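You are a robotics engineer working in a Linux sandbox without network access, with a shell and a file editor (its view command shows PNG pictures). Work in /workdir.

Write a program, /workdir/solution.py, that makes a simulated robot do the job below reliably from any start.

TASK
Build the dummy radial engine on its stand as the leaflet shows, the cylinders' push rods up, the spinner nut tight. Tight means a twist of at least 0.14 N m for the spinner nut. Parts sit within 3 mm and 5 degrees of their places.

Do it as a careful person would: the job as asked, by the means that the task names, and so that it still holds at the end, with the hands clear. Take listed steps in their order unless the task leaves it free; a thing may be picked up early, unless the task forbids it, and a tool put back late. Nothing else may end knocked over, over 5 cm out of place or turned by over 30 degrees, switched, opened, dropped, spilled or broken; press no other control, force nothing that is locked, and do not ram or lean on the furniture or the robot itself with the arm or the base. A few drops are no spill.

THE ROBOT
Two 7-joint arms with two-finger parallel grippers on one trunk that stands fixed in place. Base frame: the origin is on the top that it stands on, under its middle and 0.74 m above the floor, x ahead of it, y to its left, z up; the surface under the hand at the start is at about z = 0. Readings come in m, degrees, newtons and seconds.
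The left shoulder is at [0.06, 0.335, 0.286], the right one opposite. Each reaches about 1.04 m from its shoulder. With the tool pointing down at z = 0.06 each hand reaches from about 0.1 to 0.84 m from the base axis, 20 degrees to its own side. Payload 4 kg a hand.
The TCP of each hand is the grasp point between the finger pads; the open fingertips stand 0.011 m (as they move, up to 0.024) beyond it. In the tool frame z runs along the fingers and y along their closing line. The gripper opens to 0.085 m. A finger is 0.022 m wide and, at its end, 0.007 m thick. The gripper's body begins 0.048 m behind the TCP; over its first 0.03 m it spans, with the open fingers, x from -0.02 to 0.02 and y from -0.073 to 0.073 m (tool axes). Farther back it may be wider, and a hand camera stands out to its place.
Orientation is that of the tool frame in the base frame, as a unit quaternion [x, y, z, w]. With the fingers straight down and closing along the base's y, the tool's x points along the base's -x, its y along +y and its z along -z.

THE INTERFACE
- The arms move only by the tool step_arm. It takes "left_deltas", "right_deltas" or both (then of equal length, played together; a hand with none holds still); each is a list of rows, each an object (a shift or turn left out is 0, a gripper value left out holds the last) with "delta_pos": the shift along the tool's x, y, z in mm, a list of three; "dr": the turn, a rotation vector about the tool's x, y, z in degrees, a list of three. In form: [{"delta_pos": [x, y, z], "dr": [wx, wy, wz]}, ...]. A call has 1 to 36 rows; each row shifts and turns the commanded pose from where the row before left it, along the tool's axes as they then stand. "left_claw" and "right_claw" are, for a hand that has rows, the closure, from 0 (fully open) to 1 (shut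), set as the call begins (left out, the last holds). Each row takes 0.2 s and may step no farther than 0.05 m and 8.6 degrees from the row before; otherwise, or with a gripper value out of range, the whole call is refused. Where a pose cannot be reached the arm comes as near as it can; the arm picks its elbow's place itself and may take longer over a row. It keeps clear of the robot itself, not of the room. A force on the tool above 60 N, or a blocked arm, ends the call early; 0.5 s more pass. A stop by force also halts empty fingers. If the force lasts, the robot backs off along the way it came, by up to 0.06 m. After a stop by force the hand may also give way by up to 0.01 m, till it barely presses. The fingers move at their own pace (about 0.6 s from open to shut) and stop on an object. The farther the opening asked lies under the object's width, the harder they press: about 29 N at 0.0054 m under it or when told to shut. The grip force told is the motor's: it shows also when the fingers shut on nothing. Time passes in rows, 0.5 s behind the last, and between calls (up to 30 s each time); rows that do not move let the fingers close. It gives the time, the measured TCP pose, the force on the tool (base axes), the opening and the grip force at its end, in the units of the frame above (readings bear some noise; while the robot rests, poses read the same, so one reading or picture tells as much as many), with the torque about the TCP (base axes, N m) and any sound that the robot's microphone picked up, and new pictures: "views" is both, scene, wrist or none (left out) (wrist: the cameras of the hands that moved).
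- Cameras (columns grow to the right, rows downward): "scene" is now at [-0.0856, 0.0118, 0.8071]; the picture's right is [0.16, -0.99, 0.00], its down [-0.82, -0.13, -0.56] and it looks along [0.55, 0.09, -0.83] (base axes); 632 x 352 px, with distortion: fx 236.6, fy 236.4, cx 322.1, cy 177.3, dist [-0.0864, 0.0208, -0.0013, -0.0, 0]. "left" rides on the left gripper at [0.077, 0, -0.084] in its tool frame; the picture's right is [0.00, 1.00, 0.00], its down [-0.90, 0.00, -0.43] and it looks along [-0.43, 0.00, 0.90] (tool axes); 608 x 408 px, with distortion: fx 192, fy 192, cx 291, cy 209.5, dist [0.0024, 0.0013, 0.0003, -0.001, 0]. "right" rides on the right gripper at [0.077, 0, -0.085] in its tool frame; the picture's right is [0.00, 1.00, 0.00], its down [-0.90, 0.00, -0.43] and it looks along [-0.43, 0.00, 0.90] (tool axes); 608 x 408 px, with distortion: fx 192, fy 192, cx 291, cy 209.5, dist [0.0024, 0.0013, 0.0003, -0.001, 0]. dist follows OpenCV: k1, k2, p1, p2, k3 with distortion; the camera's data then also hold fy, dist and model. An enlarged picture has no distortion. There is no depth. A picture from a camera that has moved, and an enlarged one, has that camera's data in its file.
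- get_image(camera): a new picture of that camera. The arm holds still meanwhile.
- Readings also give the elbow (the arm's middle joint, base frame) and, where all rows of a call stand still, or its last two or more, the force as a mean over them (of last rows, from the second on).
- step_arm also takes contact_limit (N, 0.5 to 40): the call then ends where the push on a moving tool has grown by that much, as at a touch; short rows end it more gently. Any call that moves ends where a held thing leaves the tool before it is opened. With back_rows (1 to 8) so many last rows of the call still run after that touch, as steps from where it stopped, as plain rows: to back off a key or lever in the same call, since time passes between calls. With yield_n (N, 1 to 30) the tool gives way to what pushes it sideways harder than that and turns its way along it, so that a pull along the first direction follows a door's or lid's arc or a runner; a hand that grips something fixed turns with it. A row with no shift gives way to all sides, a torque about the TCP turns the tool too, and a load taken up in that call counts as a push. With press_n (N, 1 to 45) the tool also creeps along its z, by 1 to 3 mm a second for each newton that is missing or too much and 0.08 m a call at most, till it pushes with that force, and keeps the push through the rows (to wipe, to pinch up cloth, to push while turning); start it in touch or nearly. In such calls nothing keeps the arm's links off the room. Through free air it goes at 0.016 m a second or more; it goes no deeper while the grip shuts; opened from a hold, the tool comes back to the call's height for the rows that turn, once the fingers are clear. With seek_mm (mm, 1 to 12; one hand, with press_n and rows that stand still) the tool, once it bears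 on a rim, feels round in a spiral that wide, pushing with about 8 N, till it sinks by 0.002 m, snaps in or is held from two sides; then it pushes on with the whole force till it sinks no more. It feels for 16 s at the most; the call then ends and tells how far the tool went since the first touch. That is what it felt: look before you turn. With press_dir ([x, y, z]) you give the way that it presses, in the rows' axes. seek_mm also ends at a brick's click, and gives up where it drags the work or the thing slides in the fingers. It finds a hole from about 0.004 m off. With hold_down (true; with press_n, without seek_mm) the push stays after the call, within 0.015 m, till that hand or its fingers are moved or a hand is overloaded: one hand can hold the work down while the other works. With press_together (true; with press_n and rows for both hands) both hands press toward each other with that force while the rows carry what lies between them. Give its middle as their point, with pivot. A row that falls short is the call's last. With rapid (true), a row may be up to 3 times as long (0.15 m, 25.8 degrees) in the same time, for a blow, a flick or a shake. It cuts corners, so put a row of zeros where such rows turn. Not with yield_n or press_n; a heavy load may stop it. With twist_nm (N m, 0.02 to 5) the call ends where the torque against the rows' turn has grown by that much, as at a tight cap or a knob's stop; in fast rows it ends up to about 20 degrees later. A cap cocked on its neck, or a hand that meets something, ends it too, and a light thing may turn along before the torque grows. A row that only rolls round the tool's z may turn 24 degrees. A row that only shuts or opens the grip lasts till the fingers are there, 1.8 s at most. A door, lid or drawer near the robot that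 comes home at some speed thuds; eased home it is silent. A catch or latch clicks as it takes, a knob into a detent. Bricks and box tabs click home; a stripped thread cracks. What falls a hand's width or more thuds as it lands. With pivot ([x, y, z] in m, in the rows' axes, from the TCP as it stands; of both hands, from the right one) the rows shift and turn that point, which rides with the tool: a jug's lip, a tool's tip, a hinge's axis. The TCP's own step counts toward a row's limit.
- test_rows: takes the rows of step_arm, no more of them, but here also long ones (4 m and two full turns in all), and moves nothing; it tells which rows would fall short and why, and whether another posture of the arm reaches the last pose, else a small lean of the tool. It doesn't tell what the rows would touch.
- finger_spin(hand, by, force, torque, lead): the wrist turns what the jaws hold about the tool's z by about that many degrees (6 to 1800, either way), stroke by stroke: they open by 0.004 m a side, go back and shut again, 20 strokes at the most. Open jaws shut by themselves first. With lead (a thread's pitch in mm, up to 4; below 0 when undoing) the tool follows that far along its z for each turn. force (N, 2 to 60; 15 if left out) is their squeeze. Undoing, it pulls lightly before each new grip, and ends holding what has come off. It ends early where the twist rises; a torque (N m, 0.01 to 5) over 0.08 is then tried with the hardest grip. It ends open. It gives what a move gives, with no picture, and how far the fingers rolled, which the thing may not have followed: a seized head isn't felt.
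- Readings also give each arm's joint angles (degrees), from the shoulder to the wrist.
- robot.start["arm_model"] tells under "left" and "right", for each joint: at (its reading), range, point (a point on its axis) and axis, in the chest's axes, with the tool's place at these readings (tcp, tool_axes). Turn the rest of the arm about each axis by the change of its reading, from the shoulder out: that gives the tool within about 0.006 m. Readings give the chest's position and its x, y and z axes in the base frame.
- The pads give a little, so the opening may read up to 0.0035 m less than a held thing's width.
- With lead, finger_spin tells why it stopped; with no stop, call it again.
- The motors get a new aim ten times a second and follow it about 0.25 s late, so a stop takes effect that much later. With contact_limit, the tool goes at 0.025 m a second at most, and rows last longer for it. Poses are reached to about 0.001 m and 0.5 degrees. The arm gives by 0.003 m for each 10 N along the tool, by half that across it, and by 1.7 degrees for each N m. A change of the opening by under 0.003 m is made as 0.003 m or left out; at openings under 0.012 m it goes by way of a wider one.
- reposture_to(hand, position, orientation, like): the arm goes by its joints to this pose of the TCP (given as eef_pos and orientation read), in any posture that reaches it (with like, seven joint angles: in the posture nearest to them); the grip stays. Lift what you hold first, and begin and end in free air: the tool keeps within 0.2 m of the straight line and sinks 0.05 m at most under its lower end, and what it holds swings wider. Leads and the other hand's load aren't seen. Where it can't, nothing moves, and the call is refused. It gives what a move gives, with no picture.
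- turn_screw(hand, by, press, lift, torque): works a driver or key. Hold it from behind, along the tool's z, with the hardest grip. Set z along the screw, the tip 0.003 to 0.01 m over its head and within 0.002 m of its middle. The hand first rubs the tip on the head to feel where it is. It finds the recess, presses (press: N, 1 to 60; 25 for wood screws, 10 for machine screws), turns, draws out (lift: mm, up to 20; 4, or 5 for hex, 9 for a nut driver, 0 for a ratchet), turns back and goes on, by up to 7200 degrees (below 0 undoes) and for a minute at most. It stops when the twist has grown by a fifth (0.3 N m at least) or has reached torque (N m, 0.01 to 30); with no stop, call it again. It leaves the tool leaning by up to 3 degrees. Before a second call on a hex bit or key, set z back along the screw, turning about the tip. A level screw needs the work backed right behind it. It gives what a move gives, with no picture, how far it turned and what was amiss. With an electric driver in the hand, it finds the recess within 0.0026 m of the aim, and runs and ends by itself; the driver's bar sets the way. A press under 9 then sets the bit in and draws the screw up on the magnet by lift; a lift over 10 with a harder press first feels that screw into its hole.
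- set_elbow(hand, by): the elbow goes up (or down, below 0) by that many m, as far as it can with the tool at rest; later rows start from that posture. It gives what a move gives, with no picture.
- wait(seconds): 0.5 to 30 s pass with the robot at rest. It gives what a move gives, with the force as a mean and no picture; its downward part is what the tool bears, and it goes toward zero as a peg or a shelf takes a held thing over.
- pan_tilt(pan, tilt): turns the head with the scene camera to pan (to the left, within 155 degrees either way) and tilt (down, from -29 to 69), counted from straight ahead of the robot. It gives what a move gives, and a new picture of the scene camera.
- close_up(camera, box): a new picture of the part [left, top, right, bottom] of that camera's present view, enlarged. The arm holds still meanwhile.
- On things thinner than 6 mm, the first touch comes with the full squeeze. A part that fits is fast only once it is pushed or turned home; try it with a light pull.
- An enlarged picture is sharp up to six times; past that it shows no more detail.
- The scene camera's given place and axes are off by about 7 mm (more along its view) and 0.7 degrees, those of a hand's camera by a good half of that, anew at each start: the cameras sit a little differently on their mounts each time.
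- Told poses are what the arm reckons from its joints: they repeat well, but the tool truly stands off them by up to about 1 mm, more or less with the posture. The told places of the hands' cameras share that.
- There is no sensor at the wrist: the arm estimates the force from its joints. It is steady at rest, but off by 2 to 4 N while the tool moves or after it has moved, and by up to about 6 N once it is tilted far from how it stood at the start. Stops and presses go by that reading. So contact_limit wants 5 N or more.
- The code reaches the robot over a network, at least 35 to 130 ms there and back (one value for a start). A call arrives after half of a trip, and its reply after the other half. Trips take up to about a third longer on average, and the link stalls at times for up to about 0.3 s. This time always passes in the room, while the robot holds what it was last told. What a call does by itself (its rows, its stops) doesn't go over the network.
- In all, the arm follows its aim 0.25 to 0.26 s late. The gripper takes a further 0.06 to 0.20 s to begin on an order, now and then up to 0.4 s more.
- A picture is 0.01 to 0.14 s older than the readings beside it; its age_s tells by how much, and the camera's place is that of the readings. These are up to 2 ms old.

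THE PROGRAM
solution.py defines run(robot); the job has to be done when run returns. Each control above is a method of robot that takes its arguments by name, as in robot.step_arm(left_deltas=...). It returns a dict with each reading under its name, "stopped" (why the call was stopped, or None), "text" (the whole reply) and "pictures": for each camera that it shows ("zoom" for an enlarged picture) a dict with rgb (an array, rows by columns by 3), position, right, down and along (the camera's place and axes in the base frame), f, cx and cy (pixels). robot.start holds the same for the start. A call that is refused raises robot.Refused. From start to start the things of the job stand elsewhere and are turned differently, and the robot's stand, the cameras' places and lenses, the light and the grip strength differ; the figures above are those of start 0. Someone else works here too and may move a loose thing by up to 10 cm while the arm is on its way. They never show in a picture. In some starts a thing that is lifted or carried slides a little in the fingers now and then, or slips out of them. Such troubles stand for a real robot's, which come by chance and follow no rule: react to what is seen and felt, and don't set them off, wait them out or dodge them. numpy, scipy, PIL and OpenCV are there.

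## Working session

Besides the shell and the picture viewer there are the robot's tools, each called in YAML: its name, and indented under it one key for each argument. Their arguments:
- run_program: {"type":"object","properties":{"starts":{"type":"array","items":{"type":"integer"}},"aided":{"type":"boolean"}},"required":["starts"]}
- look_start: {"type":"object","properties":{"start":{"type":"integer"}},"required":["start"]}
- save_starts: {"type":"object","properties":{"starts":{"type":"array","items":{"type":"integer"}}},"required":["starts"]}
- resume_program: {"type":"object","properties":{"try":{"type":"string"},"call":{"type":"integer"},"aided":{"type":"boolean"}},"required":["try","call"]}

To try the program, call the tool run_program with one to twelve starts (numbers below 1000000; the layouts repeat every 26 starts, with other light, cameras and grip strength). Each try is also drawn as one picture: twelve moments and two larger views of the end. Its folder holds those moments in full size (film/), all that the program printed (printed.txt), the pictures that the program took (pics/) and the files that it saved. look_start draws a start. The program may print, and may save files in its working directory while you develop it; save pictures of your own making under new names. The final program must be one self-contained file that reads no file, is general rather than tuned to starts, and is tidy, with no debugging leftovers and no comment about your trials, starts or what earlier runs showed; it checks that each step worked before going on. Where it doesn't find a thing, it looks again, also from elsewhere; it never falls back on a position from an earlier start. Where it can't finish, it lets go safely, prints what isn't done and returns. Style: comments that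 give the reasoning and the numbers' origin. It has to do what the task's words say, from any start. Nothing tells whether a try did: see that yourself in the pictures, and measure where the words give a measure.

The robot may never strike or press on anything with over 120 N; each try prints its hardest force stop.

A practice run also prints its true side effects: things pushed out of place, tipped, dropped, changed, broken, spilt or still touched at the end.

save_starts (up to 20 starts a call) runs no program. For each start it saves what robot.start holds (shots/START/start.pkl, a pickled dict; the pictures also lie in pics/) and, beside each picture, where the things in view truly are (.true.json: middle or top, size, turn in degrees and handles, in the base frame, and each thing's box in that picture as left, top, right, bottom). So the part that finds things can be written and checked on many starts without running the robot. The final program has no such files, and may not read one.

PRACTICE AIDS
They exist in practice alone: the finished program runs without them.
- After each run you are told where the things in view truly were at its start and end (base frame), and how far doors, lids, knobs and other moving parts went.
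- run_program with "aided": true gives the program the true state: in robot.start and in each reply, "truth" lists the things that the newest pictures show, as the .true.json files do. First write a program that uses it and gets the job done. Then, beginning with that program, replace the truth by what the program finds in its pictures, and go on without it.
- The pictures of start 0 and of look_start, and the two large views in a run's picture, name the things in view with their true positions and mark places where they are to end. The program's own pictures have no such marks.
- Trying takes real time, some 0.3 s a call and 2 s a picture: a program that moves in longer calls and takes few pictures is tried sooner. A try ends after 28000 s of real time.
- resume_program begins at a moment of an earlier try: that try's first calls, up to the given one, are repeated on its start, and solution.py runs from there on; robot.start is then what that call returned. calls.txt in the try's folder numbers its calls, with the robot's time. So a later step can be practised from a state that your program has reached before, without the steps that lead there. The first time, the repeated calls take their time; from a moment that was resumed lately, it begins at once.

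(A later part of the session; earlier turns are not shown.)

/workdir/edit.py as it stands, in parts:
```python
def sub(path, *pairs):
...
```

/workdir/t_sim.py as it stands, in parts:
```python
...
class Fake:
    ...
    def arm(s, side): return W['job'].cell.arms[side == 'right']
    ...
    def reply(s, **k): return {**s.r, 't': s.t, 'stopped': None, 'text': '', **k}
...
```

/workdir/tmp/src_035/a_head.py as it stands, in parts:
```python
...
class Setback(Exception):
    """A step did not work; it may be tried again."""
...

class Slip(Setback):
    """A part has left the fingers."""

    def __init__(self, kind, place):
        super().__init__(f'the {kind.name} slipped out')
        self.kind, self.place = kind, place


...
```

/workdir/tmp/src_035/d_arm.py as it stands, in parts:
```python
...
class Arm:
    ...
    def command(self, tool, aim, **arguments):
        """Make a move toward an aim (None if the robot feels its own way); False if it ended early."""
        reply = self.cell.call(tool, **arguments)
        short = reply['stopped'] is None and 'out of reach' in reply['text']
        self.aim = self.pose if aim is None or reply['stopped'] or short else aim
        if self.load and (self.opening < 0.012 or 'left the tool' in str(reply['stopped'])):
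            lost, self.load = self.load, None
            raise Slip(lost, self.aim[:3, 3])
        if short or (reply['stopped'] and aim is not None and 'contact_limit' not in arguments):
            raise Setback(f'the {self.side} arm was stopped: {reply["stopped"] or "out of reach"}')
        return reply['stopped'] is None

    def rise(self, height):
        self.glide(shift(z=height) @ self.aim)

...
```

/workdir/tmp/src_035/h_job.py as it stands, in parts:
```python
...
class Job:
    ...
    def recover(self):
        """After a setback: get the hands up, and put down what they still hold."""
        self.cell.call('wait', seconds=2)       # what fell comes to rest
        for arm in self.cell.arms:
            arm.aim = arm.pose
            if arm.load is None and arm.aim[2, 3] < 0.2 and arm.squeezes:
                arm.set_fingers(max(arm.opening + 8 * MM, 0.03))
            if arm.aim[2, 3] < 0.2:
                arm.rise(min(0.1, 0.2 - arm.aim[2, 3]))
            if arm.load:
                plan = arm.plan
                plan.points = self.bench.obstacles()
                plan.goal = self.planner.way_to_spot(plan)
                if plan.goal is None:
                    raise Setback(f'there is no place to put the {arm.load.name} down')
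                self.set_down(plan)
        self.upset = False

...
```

```bash
cd /workdir && cat src/b_shapes.py; cat dev_common.py | head -120
```

```text
# ---------------------------------------------------------------- models of the things
# All sizes are in mm and were measured by triangulation from close-ups of the kit.

def box(xs, ys, zs):
    return np.array([[x, y, z] for x in xs for y in ys for z in zs]) * MM


def lathe(*profile, sides=40):
    """Corners of a body of revolution about z, from (radius, height) pairs."""
    a = np.arange(sides) * 2 * np.pi / sides
    return np.vstack([np.column_stack([r * np.cos(a), r * np.sin(a), np.full(sides, z)])
                      for r, z in profile]) * MM


def rounded_box(xs, ys, zs, radius):
    ball = lathe(*[(radius * np.cos(a), radius * np.sin(a)) for a in np.linspace(-90, 90, 9) * DEG],
                 sides=16)
    core = box(*[(low + radius, high - radius) for low, high in (xs, ys, zs)])
    return (core[:, None] + ball).reshape(-1, 3)


class Shape:
    """Convex solids and the edges that a camera can see on them.

    rims are further circles about z as (radius, height, +1 or -1 for the side they face): the
    mouths of holes and seams, which convex solids cannot have. A polished shape mirrors what is around it.
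    """

    def __init__(self, solids, rims=(), spacing=1.5 * MM, polished=False):
        self.hulls, self.rims, self.spacing = [ConvexHull(corners) for corners in solids], rims, spacing
        self.polished = polished
        self.solids = [hull.points[hull.vertices] for hull in self.hulls]
        # The sides of each solid's bounding box count as faces too: that keeps gap() tight at sharp edges.
        sides = np.vstack([np.eye(3), -np.eye(3)])
        boxes = [np.column_stack([sides, -(solid @ sides.T).max(0)]) for solid in self.solids]
        self.planes = [np.unique(np.vstack([hull.equations, bounds]).round(6), axis=0)
                       for hull, bounds in zip(self.hulls, boxes)]
        corners = np.vstack(self.solids)
        self.middle, self.top = (corners.min(0) + corners.max(0)) / 2, corners[:, 2].max()
        self.radius = norm(corners - self.middle, axis=1).max()

    @cached_property
    def edges(self):
        """Points along all edges, their tangents and the normals of the two faces that meet there."""
        rows = [self._edges_of(k, hull) for k, hull in enumerate(self.hulls)]
        for radius, height, side in self.rims:
            rim = lathe((radius, height), sides=max(24, int(2 * np.pi * radius * MM / self.spacing)))
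            tangent = np.cross(UP, rim) / (radius * MM)
            rows.append(np.hstack([rim, tangent, np.tile(side * UP, (len(rim), 1)), 0 * rim]))
        return np.split(np.vstack(rows), 4, axis=1)

    @cached_property
    def cloud(self):
        """Points all over the shape, about 3 mm apart."""
        points = self.edges[0]
        return points[np.unique((points / (3 * MM)).round(), axis=0, return_index=True)[1]]

    def _edges_of(self, index, hull):
        rows, normals = [], hull.equations[:, :3]
        for i, (triangle, neighbours) in enumerate(zip(hull.simplices, hull.neighbors)):
            for corner, j in enumerate(neighbours):
                if i < j and normals[i] @ normals[j] < 0.9999:
                    a, b = hull.points[np.delete(triangle, corner)]
                    count = max(1, round(norm(b - a) / self.spacing))
                    rest = np.r_[(b - a) / norm(b - a), normals[i], normals[j]]
                    rows += [np.r_[a + (b - a) * (k + 0.5) / count, rest] for k in range(count)]
        rows = np.array(rows)
        for k, planes in enumerate(self.planes):
            if k != index:
                rows = rows[(rows[:, :3] @ planes[:, :3].T + planes[:, 3]).max(1) > 0.02 * MM]
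        return rows

    def hides(self, eye, points):
        """Which points this shape hides from the eye (both in the shape's frame)."""
        rays = points - eye
        end = 1 - 0.3 * MM / norm(rays, axis=1)
        hidden = np.zeros(len(points), bool)
        for planes in self.planes:
            rate = rays @ planes[:, :3].T + 1e-12
            at = -(planes[:, :3] @ eye + planes[:, 3] + 0.03 * MM) / rate
            enter, leave = np.where(rate < 0, at, 0).max(1), np.where(rate > 0, at, 1).min(1)
            hidden |= enter < np.minimum(leave, end)
        return hidden

    def edges_seen(self, eye):
        """Points and tangents of the outline and of the creases (over 30 degrees) in sight."""
        points, tangents, face_a, face_b = self.edges
        front_a, front_b = (((eye - points) * face).sum(1) > 0 for face in (face_a, face_b))
        crease = (face_a * face_b).sum(1) < 0.85
        index = np.flatnonzero((front_a != front_b) | (front_a & crease))
        index = index[~self.hides(eye, points[index])]
        return points[index], tangents[index]

    def gap(self, points):
        """A lower bound of the points' distance from the shape; negative inside it."""
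        return np.min([(points @ planes[:, :3].T + planes[:, 3]).max(-1) for planes in self.planes], axis=0)


def fingertip(opening):
    """How far the fingertips stand beyond the TCP; they swing on links 57.5 mm long."""
    return np.sqrt((57.5 * MM) ** 2 - (opening / 2 - 5.7 * MM) ** 2) - 33 * MM


def hand_shape(opening, camera=True):
    """Both fingers, the gripper's body and its camera, in the tool frame."""
    half, tip = opening / 2 / MM, fingertip(opening) / MM
    finger = np.vstack([box((-x, x), (half, y), (z,)) for x, y, z in
                        ((11, half + 8, tip), (11, half + 13, tip - 4), (20, half + 32, tip - 45),
                         (20, 69, -75), (20, 69, -95))])
    solids = [finger, finger * [1, -1, 1], box((-22, 22), (-45, 45), (-48, -200))]
    return Shape(solids + [box((-45, 100), (-55, 55), (-75, -200))] * camera)


def stand_shape():
    """Origin on the shaft's axis at the red plate's top, x through the middle of a slot.

    The crankcase is a heptagonal wall from 30 to 35 mm out and 24.5 mm high. Its slots are
    14.7 mm wide, chamfered at the mouth, and end 6 mm over the plate.
    """
    mitre = np.tan(np.pi / 7)
    solids = [lathe((92, -4), (92, 0), sides=96), lathe((4, 0), (4, 91.8), (3, 96), sides=24)]
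    for k in range(7):
        for side in (1, -1):
            post = [[r, side * t, z] for r in (30, 35.1) for t, z in
                    ((7.35, 0), (7.35, 23.15), (8.7, 24.5), (r * mitre, 24.5), (r * mitre, 0))]
            solids.append(apply(about('z', k * 360 / 7), np.array(post) * MM))
        solids.append(apply(about('z', k * 360 / 7), box((30, 35.1), (-7.35, 7.35), (0, 6))))
    return Shape(solids, spacing=2.5 * MM)


def cylinder_shape():
    """Origin in the neck between the two flanges, x toward the head, the push rods on top."""
    rod = apply(ON_ITS_SIDE, lathe((1, 0), sides=12))
    solids = [box((-5.55, -3.15), (-9.9, 9.9), (-9.7, 9.7)),
              box((3.2, 5.75), (-12.85, 12.85), (-12.7, 12.7)),
              apply(ON_ITS_SIDE, lathe((7, -3.15), (7, 3.2), sides=24)),
              apply(ON_ITS_SIDE, lathe((12.6, 5.75), (12.6, 46.5), sides=24))]
    for side in (1, -1):
        solids.append(rounded_box((44.75, 57.65), (2.8, 11.15), (5.4, 18.1), 2.5) * [1, side, 1])
        ends = np.array([[8.7, side * 4.2, 14.2], [44.75, side * 6.6, 15.3]]) * MM
        solids.append(np.vstack([rod + end for end in ends]))
    return Shape(solids)


def disc(radius, height, chamfer):
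    return lathe((radius - chamfer, 0), (radius, chamfer), (radius, height - chamfer),
                 (radius - chamfer, height))


def bored_disc(radius, height, polished=False):
    return Shape([disc(radius, height, 0.4)], [(4.2, height, 1), (4.2, 0, -1)], polished=polished)


def ring_shape():
    """Put together from wedges, so that the table shows through it."""
    profile = (16.5, 0), (21, 0), (23, 2), (23, 8), (21, 10), (16.5, 10)
    corners = lathe(*profile, sides=24).reshape(len(profile), 24, 3)
    return Shape([corners[:, [k - 1, k]].reshape(-1, 3) for k in range(24)])


def cover_shape():
    return Shape([lathe((34.5, 0), (34.5, 4), sides=64), lathe((28.4, 4), (24, 14)),
                  lathe((15, 14), (15, 28.8), (13.8, 30))], [(4.2, 30, 1), (4.2, 0, -1)])


def propeller_shape():
    """The hub, and the blades along x as flat outlines at half its height."""
    outline = ((12, 5.5), (45, 11.5), (65, 12), (90, 9), (108, 5), (114, 1))
    blade = np.array([[r, side * half, z] for r, half in outline
                      for side in (1, -1) for z in (5.9, 6.1)]) * MM
    return Shape([disc(12, 12, 0.4), blade, blade * [-1, 1, 1]], [(4.2, 12, 1), (4.2, 0, -1)])


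def nut_shape():
    """A fluted collar 15 mm high under a dome."""
    profile = ((13, 0), (13, 15), (12.4, 19.5), (10.4, 25), (7.6, 29), (4, 31.8), (1, 33))
    return Shape([lathe(*profile, sides=32)], [(4.2, 0, -1), (13.1, 15, 1), (13.1, 15, -1)], polished=True)


class Kind:
    """One kind of part.

    rests: the turns in which it can lie, the usual ones first; usual: how many those are.
    grips: ways to hold it for fitting, best first, as (a point on the tool's axis, the fingers'
        closing line, their span), all in the part's frame; spare_grips: ways only to move it.
    floor: how low the fingertips may reach beside it while it is upright.
    seat: its height over the plate on the finished engine.
    """

    def __init__(self, name, shape, colour, floor, seat, rests, grips, spare_grips=(), usual=1):
        self.name, self.shape, self.colour, self.usual = name, shape, colour, usual
        self.floor, self.seat, self.grips, self.spare_grips = floor * MM, seat * MM, grips, list(spare_grips)
        self.rests = [frame(rest[:3, 3]) @ self.lying(rest) for rest in rests]
        # Spheres that enclose it; a long part takes a row of small ones.
        self.balls = ([(shape.middle, shape.radius)] if shape.radius < 0.05 else
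                      [(shape.middle + [x, 0, 0], 0.022) for x in np.linspace(-0.1, 0.1, 7)])

    def lying(self, turn, place=(0, 0)):
        """The pose in which it is turned so and touches the table, with its middle over a place."""
        pose = frame(rotation=turn[:3, :3])
        lowest = apply(pose, np.vstack(self.shape.solids))[:, 2].min()
        return frame(np.r_[place[:2] - apply(pose, self.shape.middle)[:2], -lowest]) @ pose


def grip(point, line, span):
    return np.array(point) * MM, np.array(line), span * MM


def all_round(height, span):
    return [grip((0, 0, height), about('z', turn)[:3, 1], span) for turn in range(0, 360, 15)]


def aslant(shape):
    """Grips between the two outermost corners along lines in the y-z plane."""
    corners = np.vstack(shape.solids)
    lines = [about('x', turn)[:3, 1] for turn in range(0, 360, 20) if turn % 180]
    return [((corners[(corners @ line).argmax()] + corners[(corners @ line).argmin()]) / 2, line, np.ptp(corners @ line))
            for line in lines]


UPRIGHT, PEG_HEIGHT = np.eye(4), 14 * MM
CYLINDER = Kind('cylinder', cylinder_shape(), 'grey', -8, 13.6,
                [UPRIGHT, about('x', 90), about('x', -90), about('x', 180) @ about('y', 6), about('y', -90)],
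                [grip((x, 0, 0), (0, 1, 0), 25.5) for x in (24, 31, 17)],
                [grip((x, 0, 0), (0, -1, 0), 25.5) for x in (24, 31, 17, 10, 40)]
                + [grip((x, 0, 0), (0, 1, 0), 25.5) for x in (10, 40)]
                + [grip((26, 0, 5), (way, 0, 0), 63.2) for way in (1, -1)])
COVER = Kind('cover', cover_shape(), 'grey', 17, 24.5, [UPRIGHT, about('x', 180)], all_round(30, 30))
RING = Kind('ignition ring', ring_shape(), 'gold', 2, 38.5, [UPRIGHT], all_round(16, 46))
HUB = Kind('drive hub', bored_disc(13, 12, polished=True), 'grey', 2, 54.5, [UPRIGHT, ON_ITS_SIDE], all_round(15, 26))
PROPELLER = Kind('propeller', propeller_shape(), 'wood', 2, 66.5, [UPRIGHT], all_round(16, 24)[::12])
WASHER = Kind('washer', bored_disc(12, 4), 'blue', -3.5, 78.5, [shift(z=PEG_HEIGHT), UPRIGHT],
              all_round(11, 24), usual=2)
NUT = Kind('spinner nut', nut_shape(), 'grey', 3, 82.5, [ON_ITS_SIDE, about('y', 99), UPRIGHT], all_round(14, 26),
           aslant(nut_shape()), usual=3)
STEPS = [CYLINDER] * 7 + [COVER, RING, HUB, PROPELLER, WASHER, NUT]

STAND = stand_shape()
PLATE_HEIGHT, PLATE_RADIUS = 43 * MM, 92 * MM
WALL_TOP, SHAFT_TOP = 24.5 * MM, 96 * MM

PLATE = Shape(STAND.solids[:1])
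FOOT = Shape([box((-66, 66), (-66, 66), (-43, -31))])       # the board under the plate
PEG = Shape([lathe((36, 0), (36, 5)), lathe((9, 5), (9, 14), (4, 22))])        # the washer's holder

# The leaflet is an A3 board that leans back on a prop; its origin is the middle of its lower edge and it faces +y.
LEAFLET = Shape([np.array([[x, y, z] for x in (-210, 210) for y, z in section]) * MM for section in
                 (((0, 0), (-151, 267), (-5, 0)), ((-6, 0), (-105, 180), (-193, 0)))], spacing=10 * MM)

# ---- DEV
import pickle, json
np.set_printoptions(suppress=True, linewidth=160)
COUNT = [0]
def show(view, items, tag, scale=2):
    im = cv2.resize(view.rgb[..., ::-1], None, fx=scale, fy=scale, interpolation=cv2.INTER_CUBIC)
    for k, (shape, pose) in enumerate(items):
        _, px, _ = view.expected_edges(shape, pose)
        for u, v in (px + 0.5) * scale - 0.5:
            cv2.circle(im, (int(round(u * 16)), int(round(v * 16))), 14, [(0, 255, 255), (255, 0, 255), (255, 255, 0)][k % 3], -1, cv2.LINE_AA, 4)
    COUNT[0] += 1
    cv2.imwrite(f'v{COUNT[0]:03d}_{tag}.jpg', im)
def fmt(p):
    s = step_of(p); return f'[{(s[:3]/MM).round(2)} {(s[3:]/DEG).round(2)}]'
def st(arm, tag=''):
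    r = arm.cell.reading
    log(f'{tag} z={arm.pose[2,3]/MM:.1f} off={fmt(inv(arm.aim)@arm.pose)} F={arm.force} w={arm.opening/MM:.1f} stop={r["stopped"]}')
def room1():
    return Room(shift(.4506, .2067, .043) @ about('z', -90), shift(.474, -.072, 0) @ about('z', 7) @ shift(y=.0965),
                about('z', 180), [(-1.2, -0.44), (0.3, 0.45)])
def log(*a): print(f'{NOW[0]:.0f}', *a, file=open('log.txt', 'a'))
NOW = [0]; TRUTH = []
MOUNT0 = frame((.077, 0, -.085), Rotation.from_matrix(np.array([[0, 1, 0], [-.9026, 0, -.4305], [-.4305, 0, .9026]]).T).as_matrix())
def log_bias(arm, view):
    T = view.tool
    open('bias.txt', 'a').write(f'{arm.side} {arm.aim[:3,3].round(3)} cam-aim {((T-arm.aim)[:3,3]/MM).round(2)} read-aim {((arm.pose-arm.aim)[:3,3]/MM).round(2)} rot {(step_of(inv(arm.aim)@T)[3:]/DEG).round(2)}\n')
NAMES = dict(zip(('finned cylinder', 'crankcase cover', 'ignition ring', 'drive hub', 'wooden propeller', 'propeller washer', 'spinner nut'), list(dict.fromkeys(STEPS))))
def true_things(k):
    import glob
    T = {}
    for f in glob.glob(f'/workdir/shots/{k % 26}/pics/*.true.json'):
        for t in json.load(open(f))['things']: T[(t['name'], tuple(t['centre']))] = t
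    out = []
    for t in T.values():
        kind = NAMES.get(t['name'])
        if kind:
            p = about('z', t['yaw']) @ kind.rests[0]
            out.append(Thing(kind, frame(np.r_[t['centre'][:2] - apply(p, kind.shape.middle)[:2], 0]) @ p))
    return out, [t for t in T.values() if t['name'] == 'leaflet'][0]

def keep(tag, name, view, pose, **more):
    COUNT[0] += 1
    pickle.dump(dict(tag=tag, name=name, png=cv2.imencode('.png', view.rgb)[1], f=view.f, centre=view.centre, pose=view.pose, tool=getattr(view, 'tool', None),
                     screens=[(s.solids, p) for s, p in view.screens], guess=pose, **more), open(f'k{COUNT[0]:03d}_{tag}.pkl', 'wb'))
def kept(path):
    d = pickle.load(open(path, 'rb')); P = d['pose']
    v = View(dict(rgb=cv2.imdecode(d['png'], 1), f=d['f'], cx=d['centre'][0], cy=d['centre'][1], position=P[:3, 3], right=P[:3, 0], down=P[:3, 1], along=P[:3, 2]))
    v.tool, v.screens = d['tool'], [(Shape(s), p) for s, p in d['screens']]
    d['kind'] = {k.name: k for k in STEPS}.get(d['name'])
    return v, d
def resumed(robot, k):
    now = robot.start
    class Fake: start = {**pickle.load(open(f'/workdir/shots/{k}/start.pkl', 'rb')), **{a: b for a, b in now.items() if a != 'pictures'}}
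    cell = Cell(Fake); cell.robot = robot
    return cell
def extra(r):
    return {k: v for k, v in r.items() if not k.startswith(('left_', 'right_', 'chest', 'head', 'text', 'pictures'))}
def six(a): return nudge(np.array(a) * np.repeat([MM, DEG], 3))
RIVALS = []

SHARES = []
def log_share(s): SHARES.append(float(round(s, 2)))
def log_bias(arm, view): pass
def truth_near(kind, p):
    c = [t for t in TRUTH if kind is None or NAMES.get(t['name']) is kind]
    if not c: return ''
    t = min(c, key=lambda t: norm(np.array(t['centre']) - p))
    return f"truth {t['name'][:8]} d={((p - t['centre']) / MM).round(1)} yaw {t['yaw']} tilt {t['tilt']}"
def log_survey(bench, view, open_table, queue):
    im = view.rgb[..., ::-1].copy(); im[~open_table] //= 2
    for t in bench.things:
        for u in view.expected_edges(t.kind.shape, t.pose)[1][::3]: cv2.circle(im, tuple(np.clip(u, -999, 999).round().astype(int)), 0, (255, 255, 0), -1)
    for p, s in queue: cv2.circle(im, tuple(view.project(p).round().astype(int)), int(s * view.scale(p) / 2) + 3, (0, 255, 255), 1)
    COUNT[0] += 1; cv2.imwrite(f'v{COUNT[0]:03d}_survey.jpg', im); log('survey', COUNT[0], len(queue))
def log_found(view, blob, thing, hint=None):
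    keep('found', thing.kind.name if thing else None, view, thing.pose if thing else None, blob=cv2.imencode('.png', blob.astype(np.uint8))[1], truth=list(TRUTH), hint=hint and (hint.kind.name, hint.pose, hint.sure))
    at = thing.middle if thing else view.on_level(np.argwhere(blob).mean(0)[::-1], .012)
    log('found', COUNT[0], thing and f'{thing.kind.name} yaw {heading(thing.pose[:3, 0]):.0f} up {thing.pose[2,2]:.2f} m {thing.merit:.2f}', at.round(3), RIVALS, truth_near(None, at))
def log_plan(p): log('PLAN', p.thing.kind.name, p.arm.side, p.thing.middle.round(3), *(('span', round(p.grasp.span/MM), 'leans', np.round(p.grasp.leans), 'open', round(p.opening/MM), 'cost', round(p.cost), 'fetch' * p.fetch, 'drawn' * (len(p.way) > 3)) if p.grasp else ('DRAG', (p.way[2] - p.way[1])[:2, 3].round(3))))
def log_held(arm, view, expected, pose, merit):
    keep('held', arm.load.name, view, expected, truth=list(TRUTH), fit=pose)
    log('held', COUNT[0], arm.load.name, round(merit, 2), fmt(inv(view.tool @ frame(arm.held[:3, 3])) @ pose @ frame(rotation=arm.held[:3, :3].T)), f'w={arm.opening/MM:.1f}', truth_near(arm.load, apply(pose, arm.load.shape.middle)))
def log_fitted(view, part, pose, share):
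    show(view, [(part.kind.shape, pose)], 'fitted', 1)
    log('FITTED', COUNT[0], part.kind.name, round(share, 2), fmt(inv(part.pose) @ pose), truth_near(part.kind, part.middle))
_call = Cell.call
def call(self, tool, **a):
    r = _call(self, tool, **a); NOW[0] = r.get('t', NOW[0])
    if NOW[0] > 2200: raise RuntimeError('dev cutoff')
    if r.get('truth') and r.get('pictures'): TRUTH[:] = r['truth']['things'] if isinstance(r['truth'], dict) else r['truth']
    if r.get('stopped') and 'contact_limit' not in a or 'sound' in r and r['sound']: log('!', tool, r.get('stopped'), r.get('sound'), [(a.aim[:3, 3].round(3), a.pose[:3, 3].round(3), round(a.opening, 3), a.load.name) for a in self.arms if a.load])
    return r
Cell.call = call
_print = print
def print(*a, **k):
    if 'file' not in k and 'NOW' in globals() and NOW[0]: log('PRINT', *a)
    _print(*a, **k)
# ---- snapshots
import sys, io
CALLS = [0]
_consts = lambda: {**{'K' + k.name: k for k in STEPS}, **{'S' + k.name: k.shape for k in STEPS}, 'PEG': PEG, 'STAND': STAND}
class _P(pickle.Pickler):
    def persistent_id(self, o):
        if o is ROBOT[0]: return 'robot'
        if isinstance(o, (Kind, Shape)): return next((n for n, v in _consts().items() if v is o), None)
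        if isinstance(o, (Job, Cell, Arm, Head, Bench, Planner, Room, Thing, Plan, Grasp, Chain)): return None
    def reducer_override(self, o):
        if isinstance(o, type) and o.__name__ in ('Job', 'Cell', 'Arm', 'Head', 'Bench', 'Planner', 'Room', 'Thing', 'Plan', 'Grasp', 'Chain', 'Shape'):
            return eval, ('__import__("builtins")._CLS["%s"]' % o.__name__,)
        return NotImplemented
class _U(pickle.Unpickler):
    def persistent_load(self, n): return ROBOT[0] if n == 'robot' else _consts()[n]
ROBOT = [object()]
def snapshot(job):
    ROBOT[0] = job.cell.robot
    try:
        with open(f's{CALLS[0]:03d}.pkl', 'wb') as f: _P(f).dump(job)
    except Exception as e: log('snapshot failed', repr(e))
def restore(path, robot=None):
```

```bash
cd /workdir && cat src/c_view.py; grep -v ' ok ' tmp/s3.txt | cut -c1-700
```

```text
# ---------------------------------------------------------------- pictures

TABLE_TINT = np.array([-0.29, -0.22])       # the green top's log(R/G), log(B/G) in white light


def matrix_of(picture):
    return np.array([[picture['f'], 0, picture['cx']], [0, picture['f'], picture['cy']], [0, 0, 1]])


class View:
    """One picture, free of distortion, with its camera's pose (x right, y down, z along)."""

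    def __init__(self, picture, offset=np.zeros(3), correction=np.eye(4)):
        self.rgb, self.f = np.ascontiguousarray(picture['rgb']), picture['f']
        self.centre = np.array([picture['cx'], picture['cy']])
        if picture.get('dist') is not None:
            self.rgb = cv2.undistort(self.rgb, matrix_of(picture), np.asarray(picture['dist'], float))
        axes = np.column_stack([picture['right'], picture['down'], picture['along']])
        self.told = frame(picture['position'], Rotation.from_matrix(axes).as_matrix())
        self.pose = frame(offset) @ self.told @ correction
        self.size = np.array(self.rgb.shape[1::-1])
        self.screens = []           # (shape, pose) of things that may stand in front of others
        self.tool = None            # the pose of the hand that carries the camera

    @property
    def eye(self):
        return self.pose[:3, 3]

    def project(self, points):
        local = apply(inv(self.pose), points)
        return local[..., :2] / np.maximum(local[..., 2:], 0.01) * self.f + self.centre

    def on_level(self, pixels, height):
        """Where the pixels' rays meet a level plane."""
        flat = (np.asarray(pixels, float) - self.centre) / self.f
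        rays = np.concatenate([flat, np.ones_like(flat[..., :1])], -1) @ self.pose[:3, :3].T
        return self.eye + rays * (height - self.eye[2]) / np.minimum(rays[..., 2:], -1e-3)

    def scale(self, point):
        """Pixels per m at a point."""
        return self.f / max(apply(inv(self.pose), point)[2], 0.01)

    def shows(self, points, margin=0):
        pixels = self.project(points)
        return ((pixels >= margin) & (pixels <= self.size - 1 - margin)).all(-1)

    def frames(self, place, size):
        """Whether a thing of this size is wholly in the picture."""
        return self.shows(place, (size / 2 + 5 * MM) * self.scale(place))

    def sample(self, image, points):
        """An image's values where points appear; 0 outside the picture."""
        u, v = np.moveaxis(np.clip(self.project(points).round(), 0, self.size - 1).astype(int), -1, 0)
        return image[v, u] * self.shows(points)

    def blank(self):
        return np.zeros(self.rgb.shape[:2], np.uint8)

    def hulls(self, clouds):
        """The mask of the convex hulls of some sets of points, cut off 10 mm in front of the camera."""
        mask = self.blank()
        for points in clouds:
            depth = apply(inv(self.pose), points)[:, 2] - 0.01
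            front, rear = depth > 0, depth <= 0
            share = depth[front, None, None] / (depth[front, None, None] - depth[rear, None])
            cuts = points[front, None] + share * (points[rear] - points[front, None])
            if front.any():
                pixels = self.project(np.vstack([points[front], cuts.reshape(-1, 3)]))
                cv2.fillConvexPoly(mask, cv2.convexHull(np.clip(pixels, -30000, 30000).round().astype(np.int32)), 1)
        return mask

    def silhouette(self, shape, pose):
        return self.hulls(apply(pose, solid) for solid in shape.solids)

    def standing_out(self, shape, pose):
        """Where a shape differs from the table. Polished faces that throw the line of sight downward mirror it."""
        if not shape.polished:
            return self.silhouette(shape, pose)
        hull, sight = shape.hulls[0], apply(pose, shape.middle) - self.eye
        normals = hull.equations[:, :3] @ pose[:3, :3].T
        rise = (sight[2] - 2 * (normals @ sight) * normals[:, 2]) / norm(sight)
        bright = (normals @ sight < 0) & (rise > -0.2)         # what is flatter passes over the table's edge
        return self.hulls([apply(pose, hull.points[hull.simplices[bright].ravel()])] if bright.any() else [])

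    def balls(self, centres, radii):
        """The mask of spheres, each drawn as the hull of points on it."""
        ball = lathe((0, -1), (0.7, -0.7), (1, 0), (0.7, 0.7), (0, 1), sides=12) / MM
        return self.hulls(centre + radius * ball for centre, radius in zip(centres, radii)
                          if apply(inv(self.pose), centre)[2] > radius + 0.01)

    # ---- colours

    @cached_property
    def colours(self):
        """Masks by colour. Tints are taken against the table's, which cancels the light's cast."""
        logs = np.log(cv2.GaussianBlur(self.rgb.astype(np.float32), (0, 0), 1.2) + 4)
        tint = logs[..., ::2] - logs[..., 1:2]
        # A cast trades red for blue; whatever it is, the green top has less of the two together than all else.
        table, table_tint = (tint.sum(2) < -0.25) & (np.ptp(tint, axis=2) < 0.5), TABLE_TINT
        for spread in (0.12, 0.08, 0.15):
            if table.mean() > 0.03:
                table_tint = np.median(tint[table], axis=0)
            table = norm(tint - table_tint, axis=2) < spread
        red, blue = np.moveaxis(tint - table_tint + TABLE_TINT, 2, 0)
        if table.any():                     # shadows keep 0.35 of the table's light, fins less
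            light = logs[..., 1] - np.median(logs[..., 1][table])
            table &= (light > np.log(0.35)) & (light < np.log(2))
        return {'table': table,
                'grey': ~table & (np.abs(red) < 0.3) & (blue > -0.4) & (blue < 0.3),
                'gold': (blue < -0.75) & (blue < -0.55 - 0.75 * red),
                'wood': (red > 0.2) & (blue < -0.2) & (blue < 0.05 - 0.55 * red) & (blue > -0.55 - 0.75 * red),
                'blue': (blue > 0.35) & (red < -0.3),
                'red': (red > 0.5) & (blue > -0.35)}

    # ---- edges

    @cached_property
    def soft(self):
        """Smoothed, with the darks lifted so that edges in shadow count as well."""
        return cv2.GaussianBlur(np.sqrt(self.rgb.astype(np.float32) * 255), (0, 0), 1.0)

    def expected_edges(self, shape, pose):
        """A shape's visible edge points, their pixels and the edges' normals in the picture."""
        points, tangents = shape.edges_seen(apply(inv(pose), self.eye))
        for screen, where in self.screens:
            free = ~screen.hides(apply(inv(where), self.eye), apply(inv(where) @ pose, points))
            points, tangents = points[free], tangents[free]
        pixels = self.project(apply(pose, points))
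        along = self.project(apply(pose, points + 0.1 * MM * tangents)) - pixels
        return points, pixels, along[:, ::-1] * [-1, 1] / (norm(along, axis=1)[:, None] + 1e-12)

    def nearest_edges(self, pixels, normals, reach):
        """How far along each normal the likeliest edge lies (pixels; nan where there is none)."""
        steps = np.arange(-reach - 1, reach + 1.01, 0.5)
        line = pixels[:, None] + normals[:, None] * steps[:, None]
        aside = normals[:, None, ::-1] * [1, -1]
        profile = sum(cv2.remap(self.soft, (line + k * aside).astype(np.float32), None, cv2.INTER_LINEAR,
                                borderMode=cv2.BORDER_REPLICATE) for k in (-2, 0, 2)) / 3
        slope = norm(profile[:, 2:] - profile[:, :-2], axis=2)
        before, here, after, steps = slope[:, :-2], slope[:, 1:-1], slope[:, 2:], steps[2:-2]
        peaks = (here >= before) & (here > after) & (here > 2)      # grain stays under 2 levels a pixel
        merit = peaks * np.sqrt(here) * np.exp(-(steps / reach) ** 2)
        best = np.arange(len(merit)), merit.argmax(1)
        fine = 0.25 * (before - after)[best] / np.minimum((before - 2 * here + after)[best], -1e-6)
        return np.where(merit[best] > 0, steps[best[1]] + fine, np.nan)

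    def refine(self, shape, pose, leeway, axes=np.eye(4), reaches=(6, 4, 3, 3)):
        """Pull a shape's pose onto the picture's edges; also gives the share of edges that agree.

        leeway: how far it may be off along the x, y, z of axes (mm) and about them (degrees).
        """
        leeway = np.maximum(leeway, 1e-4) * np.repeat([MM, DEG], 3)
        pivot = frame(apply(pose, shape.middle), axes[:3, :3])
        local, step, share = inv(pivot) @ pose, np.zeros(6), 0.0
        for reach in reaches:
            points, pixels, normals = self.expected_edges(shape, pivot @ nudge(step) @ local)
            inside = ((pixels > 2) & (pixels < self.size - 3)).all(1)
            if inside.sum() < 20:
                return pose, 0.0
            points, pixels, normals = apply(local, points[inside]), pixels[inside], normals[inside]
            gap = np.nan_to_num(self.nearest_edges(pixels, normals, reach), nan=1e3)
            slopes = np.column_stack([
                ((self.project(apply(pivot @ nudge(step + 1e-6 * unit), points)) - pixels) * normals).sum(1)
                for unit in np.eye(6)]) / 1e-6
            change = np.zeros(6)
            for _ in range(4):      # neighbouring points err alike, so each counts for a ninth
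                weights = 1 / (1 + ((gap - slopes @ change) / max(1, reach / 3)) ** 2) ** 2 / 9
                change = np.linalg.solve(slopes.T @ (slopes * weights[:, None]) + np.diag(leeway ** -2),
                                         slopes.T @ (weights * gap) - step / leeway ** 2)
            step += change
            share = np.mean(np.abs(gap - slopes @ change) < 1.5)
        return pivot @ nudge(step) @ local, share

    def patch(self, point, radius):
        """The part of the picture around a point, at 0.7 mm a pixel or coarser, which is enough for searching."""
        pixel, half = self.project(point), radius * self.scale(point)
        low = np.clip(pixel - half, 0, self.size - 16).astype(int)
        high = np.clip(pixel + half, low + 16, self.size).astype(int)
        factor = min(1.0, 1 / (0.7 * MM * self.scale(point)))
        patch = View.__new__(View)
        patch.cut = lambda image: cv2.resize(image[low[1]:high[1], low[0]:high[0]], None, fx=factor, fy=factor,
                                             interpolation=cv2.INTER_AREA)
        patch.rgb, patch.f, patch.centre = patch.cut(self.rgb), self.f * factor, (self.centre - low + 0.5) * factor - 0.5
        patch.pose, patch.screens, patch.size = self.pose, self.screens, np.array(patch.rgb.shape[1::-1])
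        return patch

    @cached_property
    def edge_maps(self):
        """For eight directions of the normal: how well each pixel passes for such an edge."""
        dx, dy = (cv2.Sobel(self.soft, cv2.CV_32F, k, 1 - k) / 8 for k in (1, 0))
        whole = (dx ** 2 + dy ** 2).sum(2) + 1e-6
        maps = []
        for a in np.arange(8) * np.pi / 8:
            across = ((dx * np.cos(a) + dy * np.sin(a)) ** 2).sum(2)
            maps.append((across / whole) ** 2 * np.sqrt(whole) / (np.sqrt(whole) + 6))
        return np.array(maps, np.float32)

    def search(self, shape, poses, reach, mask=None, keep=3):
        """Slide each pose level by up to reach; the best few as (merit, pose), best first.

        The merit is the edges' mean response and, with a mask, how much more of the silhouette
        it fills than of a band around it.
        """
        middle = apply(poses[0], shape.middle)
        patch = self.patch(middle, 1.3 * (shape.radius + reach) + 5 * MM)
        span = int(reach * patch.scale(middle)) + 1
        band = max(2, int(3 * MM * patch.scale(middle)))
        maps = np.pad(patch.edge_maps, ((0, 0), (span, span), (span, span)))
        windows = np.lib.stride_tricks.sliding_window_view(maps, (2 * span + 1,) * 2, axis=(1, 2))
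        if mask is not None:
            mask = np.pad(patch.cut(mask.astype(np.float32)), span)
        found = []
        for pose in poses:
            _, pixels, normals = patch.expected_edges(shape, pose)
            inside = ((pixels >= 0) & (pixels <= patch.size - 1)).all(1)
            if inside.sum() < max(20, len(inside) / 3):
                continue
            some = np.flatnonzero(inside)[::max(1, inside.sum() // 150)]
            u, v = pixels[some].round().astype(int).T
            bins = np.round(np.arctan2(normals[some, 1], normals[some, 0]) * 8 / np.pi).astype(int) % 8
            merit = windows[bins, v, u].mean(0)
            if mask is not None and (body := patch.standing_out(shape, pose)).any():
                grown = cv2.dilate(body, np.ones((2 * band + 1,) * 2, np.uint8))
                x, y, w, h = cv2.boundingRect(grown)
                weights = body / body.sum() - (grown - body) / max(1, (grown - body).sum())
                merit = merit + cv2.matchTemplate(mask[y:y + h + 2 * span, x:x + w + 2 * span],
                                                  weights[y:y + h, x:x + w].astype(np.float32), cv2.TM_CCORR)
            row, column = np.unravel_index(merit.argmax(), merit.shape)
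            middle = apply(pose, shape.middle)
            moved = patch.on_level(patch.project(middle) + [column - span, row - span], middle[2])
            found.append((float(merit.max()), frame(moved - middle) @ pose))
        return sorted(found, key=lambda item: -item[0])[:keep]
57 L5 FAIL the cylinder could not be fitted [([0.414, 0.294], (1.0), 3), ([0.546, 0.244], (1.0), -77), ([0.812, 0.151], (1.0), -143), ([0.744, 0.062], (0.0), 7)] odd=15 n=27 t=210 cpu=5 | driv+0F@0.66,0.27 prop(H)DRAG [moved prop [0.29 0.14]] propDRAG cyli+0 [moved cyli [0.41 0.29]] cyli+0 cyli+0 cyli+0 cyli+0 [slip up=0.0 [0.72 0.06]] <cylinder slipped out.> <left arm was stopped: out of reach.> <left arm was stopped: out of reach.> <left arm was stopped: out of reach.> <left arm was stopped: out of reach.> <left arm was stopped: out of reach.> <left arm was stopped: out of reach.> <left arm was stopped: out of reach.> <left arm was stopped: out of reach.> <left arm was stopped: out of reac
105 L1 FAIL no washer can be found and reached [([0.33, 0.236], (1.0), 85)] odd=0 n=19 t=400 cpu=9 | cyli+0 cyli+0 cyli+0 [moved cyli [0.66 0.21]] cyli+0 cyli+0 cyli+0 cyli+15 [moved cyli [0.74 0.15]] cyli+0 cyli+30F@0.64,0.22 cyli+0 cove+15 igni+0 driv+15 prop+0 wash+30 [slip up=1.0 [0.33 0.24]] <washer slipped out.>
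111 L7 FAIL no propeller can be found and reached [([0.312, 0.234], (1.0), -102)] odd=0 n=14 t=402 cpu=11 | cyli+0 cyli+0F@0.46,0.34 [moved cyli [0.39 0.33]] propDRAG [moved prop [0.31 0.23]] cyli+0 cyli+0 cyli+0 cyli+0 cyli+0 cyli+0 cove+15 igni+45 driv+15
```

```bash
cd /workdir && pkill -f t_sim.py; grep -c ' ok ' tmp/s3.txt; wc -l tmp/s3.txt; cat > tmp/e1.py <<'EOF'
from edit import sub
sub('a_head.py', '''class Slip(Setback):''', '''class Shortfall(Setback):
    """A move went only as far as the arm reaches."""


class Slip(Setback):''')
sub('d_arm.py', '''        if short or (reply['stopped'] and aim is not None and 'contact_limit' not in arguments):
            raise Setback(f'the {self.side} arm was stopped: {reply["stopped"] or "out of reach"}')
''', '''        if short:
            raise Shortfall(f'the {self.side} arm is at the end of its reach')
        if reply['stopped'] and aim is not None and 'contact_limit' not in arguments:
            raise Setback(f'the {self.side} arm was stopped: {reply["stopped"]}')
''')
sub('h_job.py', '''            if arm.aim[2, 3] < 0.2:
                arm.rise(min(0.1, 0.2 - arm.aim[2, 3]))
''', '''            if arm.aim[2, 3] < 0.2:
                with suppress(Shortfall):       # a stretched arm rises less; its next route goes on from there
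                    arm.rise(min(0.1, 0.2 - arm.aim[2, 3]))
''')
EOF
PYTHONPATH=. python tmp/e1.py && ./build.sh final && wc -l solution.py && awk 'length > 120 {print FILENAME": "FNR": "length}' solution.py | wc -l; python -m pyflakes solution.py 2>&1 | head; python -m pycodestyle --version; python -m flake8 --version; python -m pylint --version; for f in src/*.py; do awk 'length > 120 && !/# DEV$/ {print FILENAME":"FNR": "$0}' $f; done
```

```text
114
117 tmp/s3.txt
1981 solution.py
15
python3.13: No module named pyflakes
src/b_shapes.py:218:     return [((corners[(corners @ line).argmax()] + corners[(corners @ line).argmin()]) / 2, line, np.ptp(corners @ line))
src/c_view.py:184:         patch.rgb, patch.f, patch.centre = patch.cut(self.rgb), self.f * factor, (self.centre - low + 0.5) * factor - 0.5
src/d_arm.py:10:         self.tool = frame(np.add(model['tcp'], chest), Rotation.from_matrix(np.transpose(model['tool_axes'])).as_matrix())
src/d_arm.py:12:         self.low[5] = 6 * DEG           # the wrist stays bent one way: the robot refuses moves that end with it straight
src/d_arm.py:242:                 self.command('reposture_to', shift(z=-self.level) @ tools[-1], hand=self.side, position=way[-1].tolist(),
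src/d_arm.py:282:         self.command('step_arm', None, **{self.side + '_deltas': rows}, press_n=force, press_dir=down.tolist(), **options)
src/d_arm.py:347:             # A mount is off by some 5 mm (twice that along its view) and 0.5 degrees; the stand is level and on the table.
src/f_survey.py:100:         if stats[k, cv2.CC_STAT_AREA] > max(least_area * scale ** 2, 8) and thickness[labels == k].max() > 2.5 * MM * scale:
src/g_plan.py:102:         """Bare places before the leaflet and in the builder's reach; best are those near a thing, with room all round."""
src/g_plan.py:228:                     or swept.min() < min(swept[0], 6 * MM) or not any(map(self.way_to_pick, self.options(moved, points)))):
src/g_plan.py:232:                        for arm, off, turn in product(self.arms, (0, 4 * MM, 8 * MM), (0, 30, -30, 60, -60, 90, -90, 180))]
src/g_plan.py:250:         return self.plan([thing for thing in self.bench.things if thing.sure and self.room.from_stand(thing.middle) < 0.135])
src/h_job.py:121:             plan = self.planner.plan([new for new in self.bench.loose(thing.kind) if norm(new.middle - thing.middle) < 0.03])
src/h_job.py:250:         entry = (COVER.shape.top + COVER.seat - RING.seat) if kind is RING else on_tip      # the ring meets the cover's boss
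src/h_job.py:381:                     self.bench.things.append(Thing(setback.kind, setback.kind.lying(UPRIGHT, setback.place), sure=False))
python3.13: No module named pycodestyle
python3.13: No module named flake8
python3.13: No module named pylint
```

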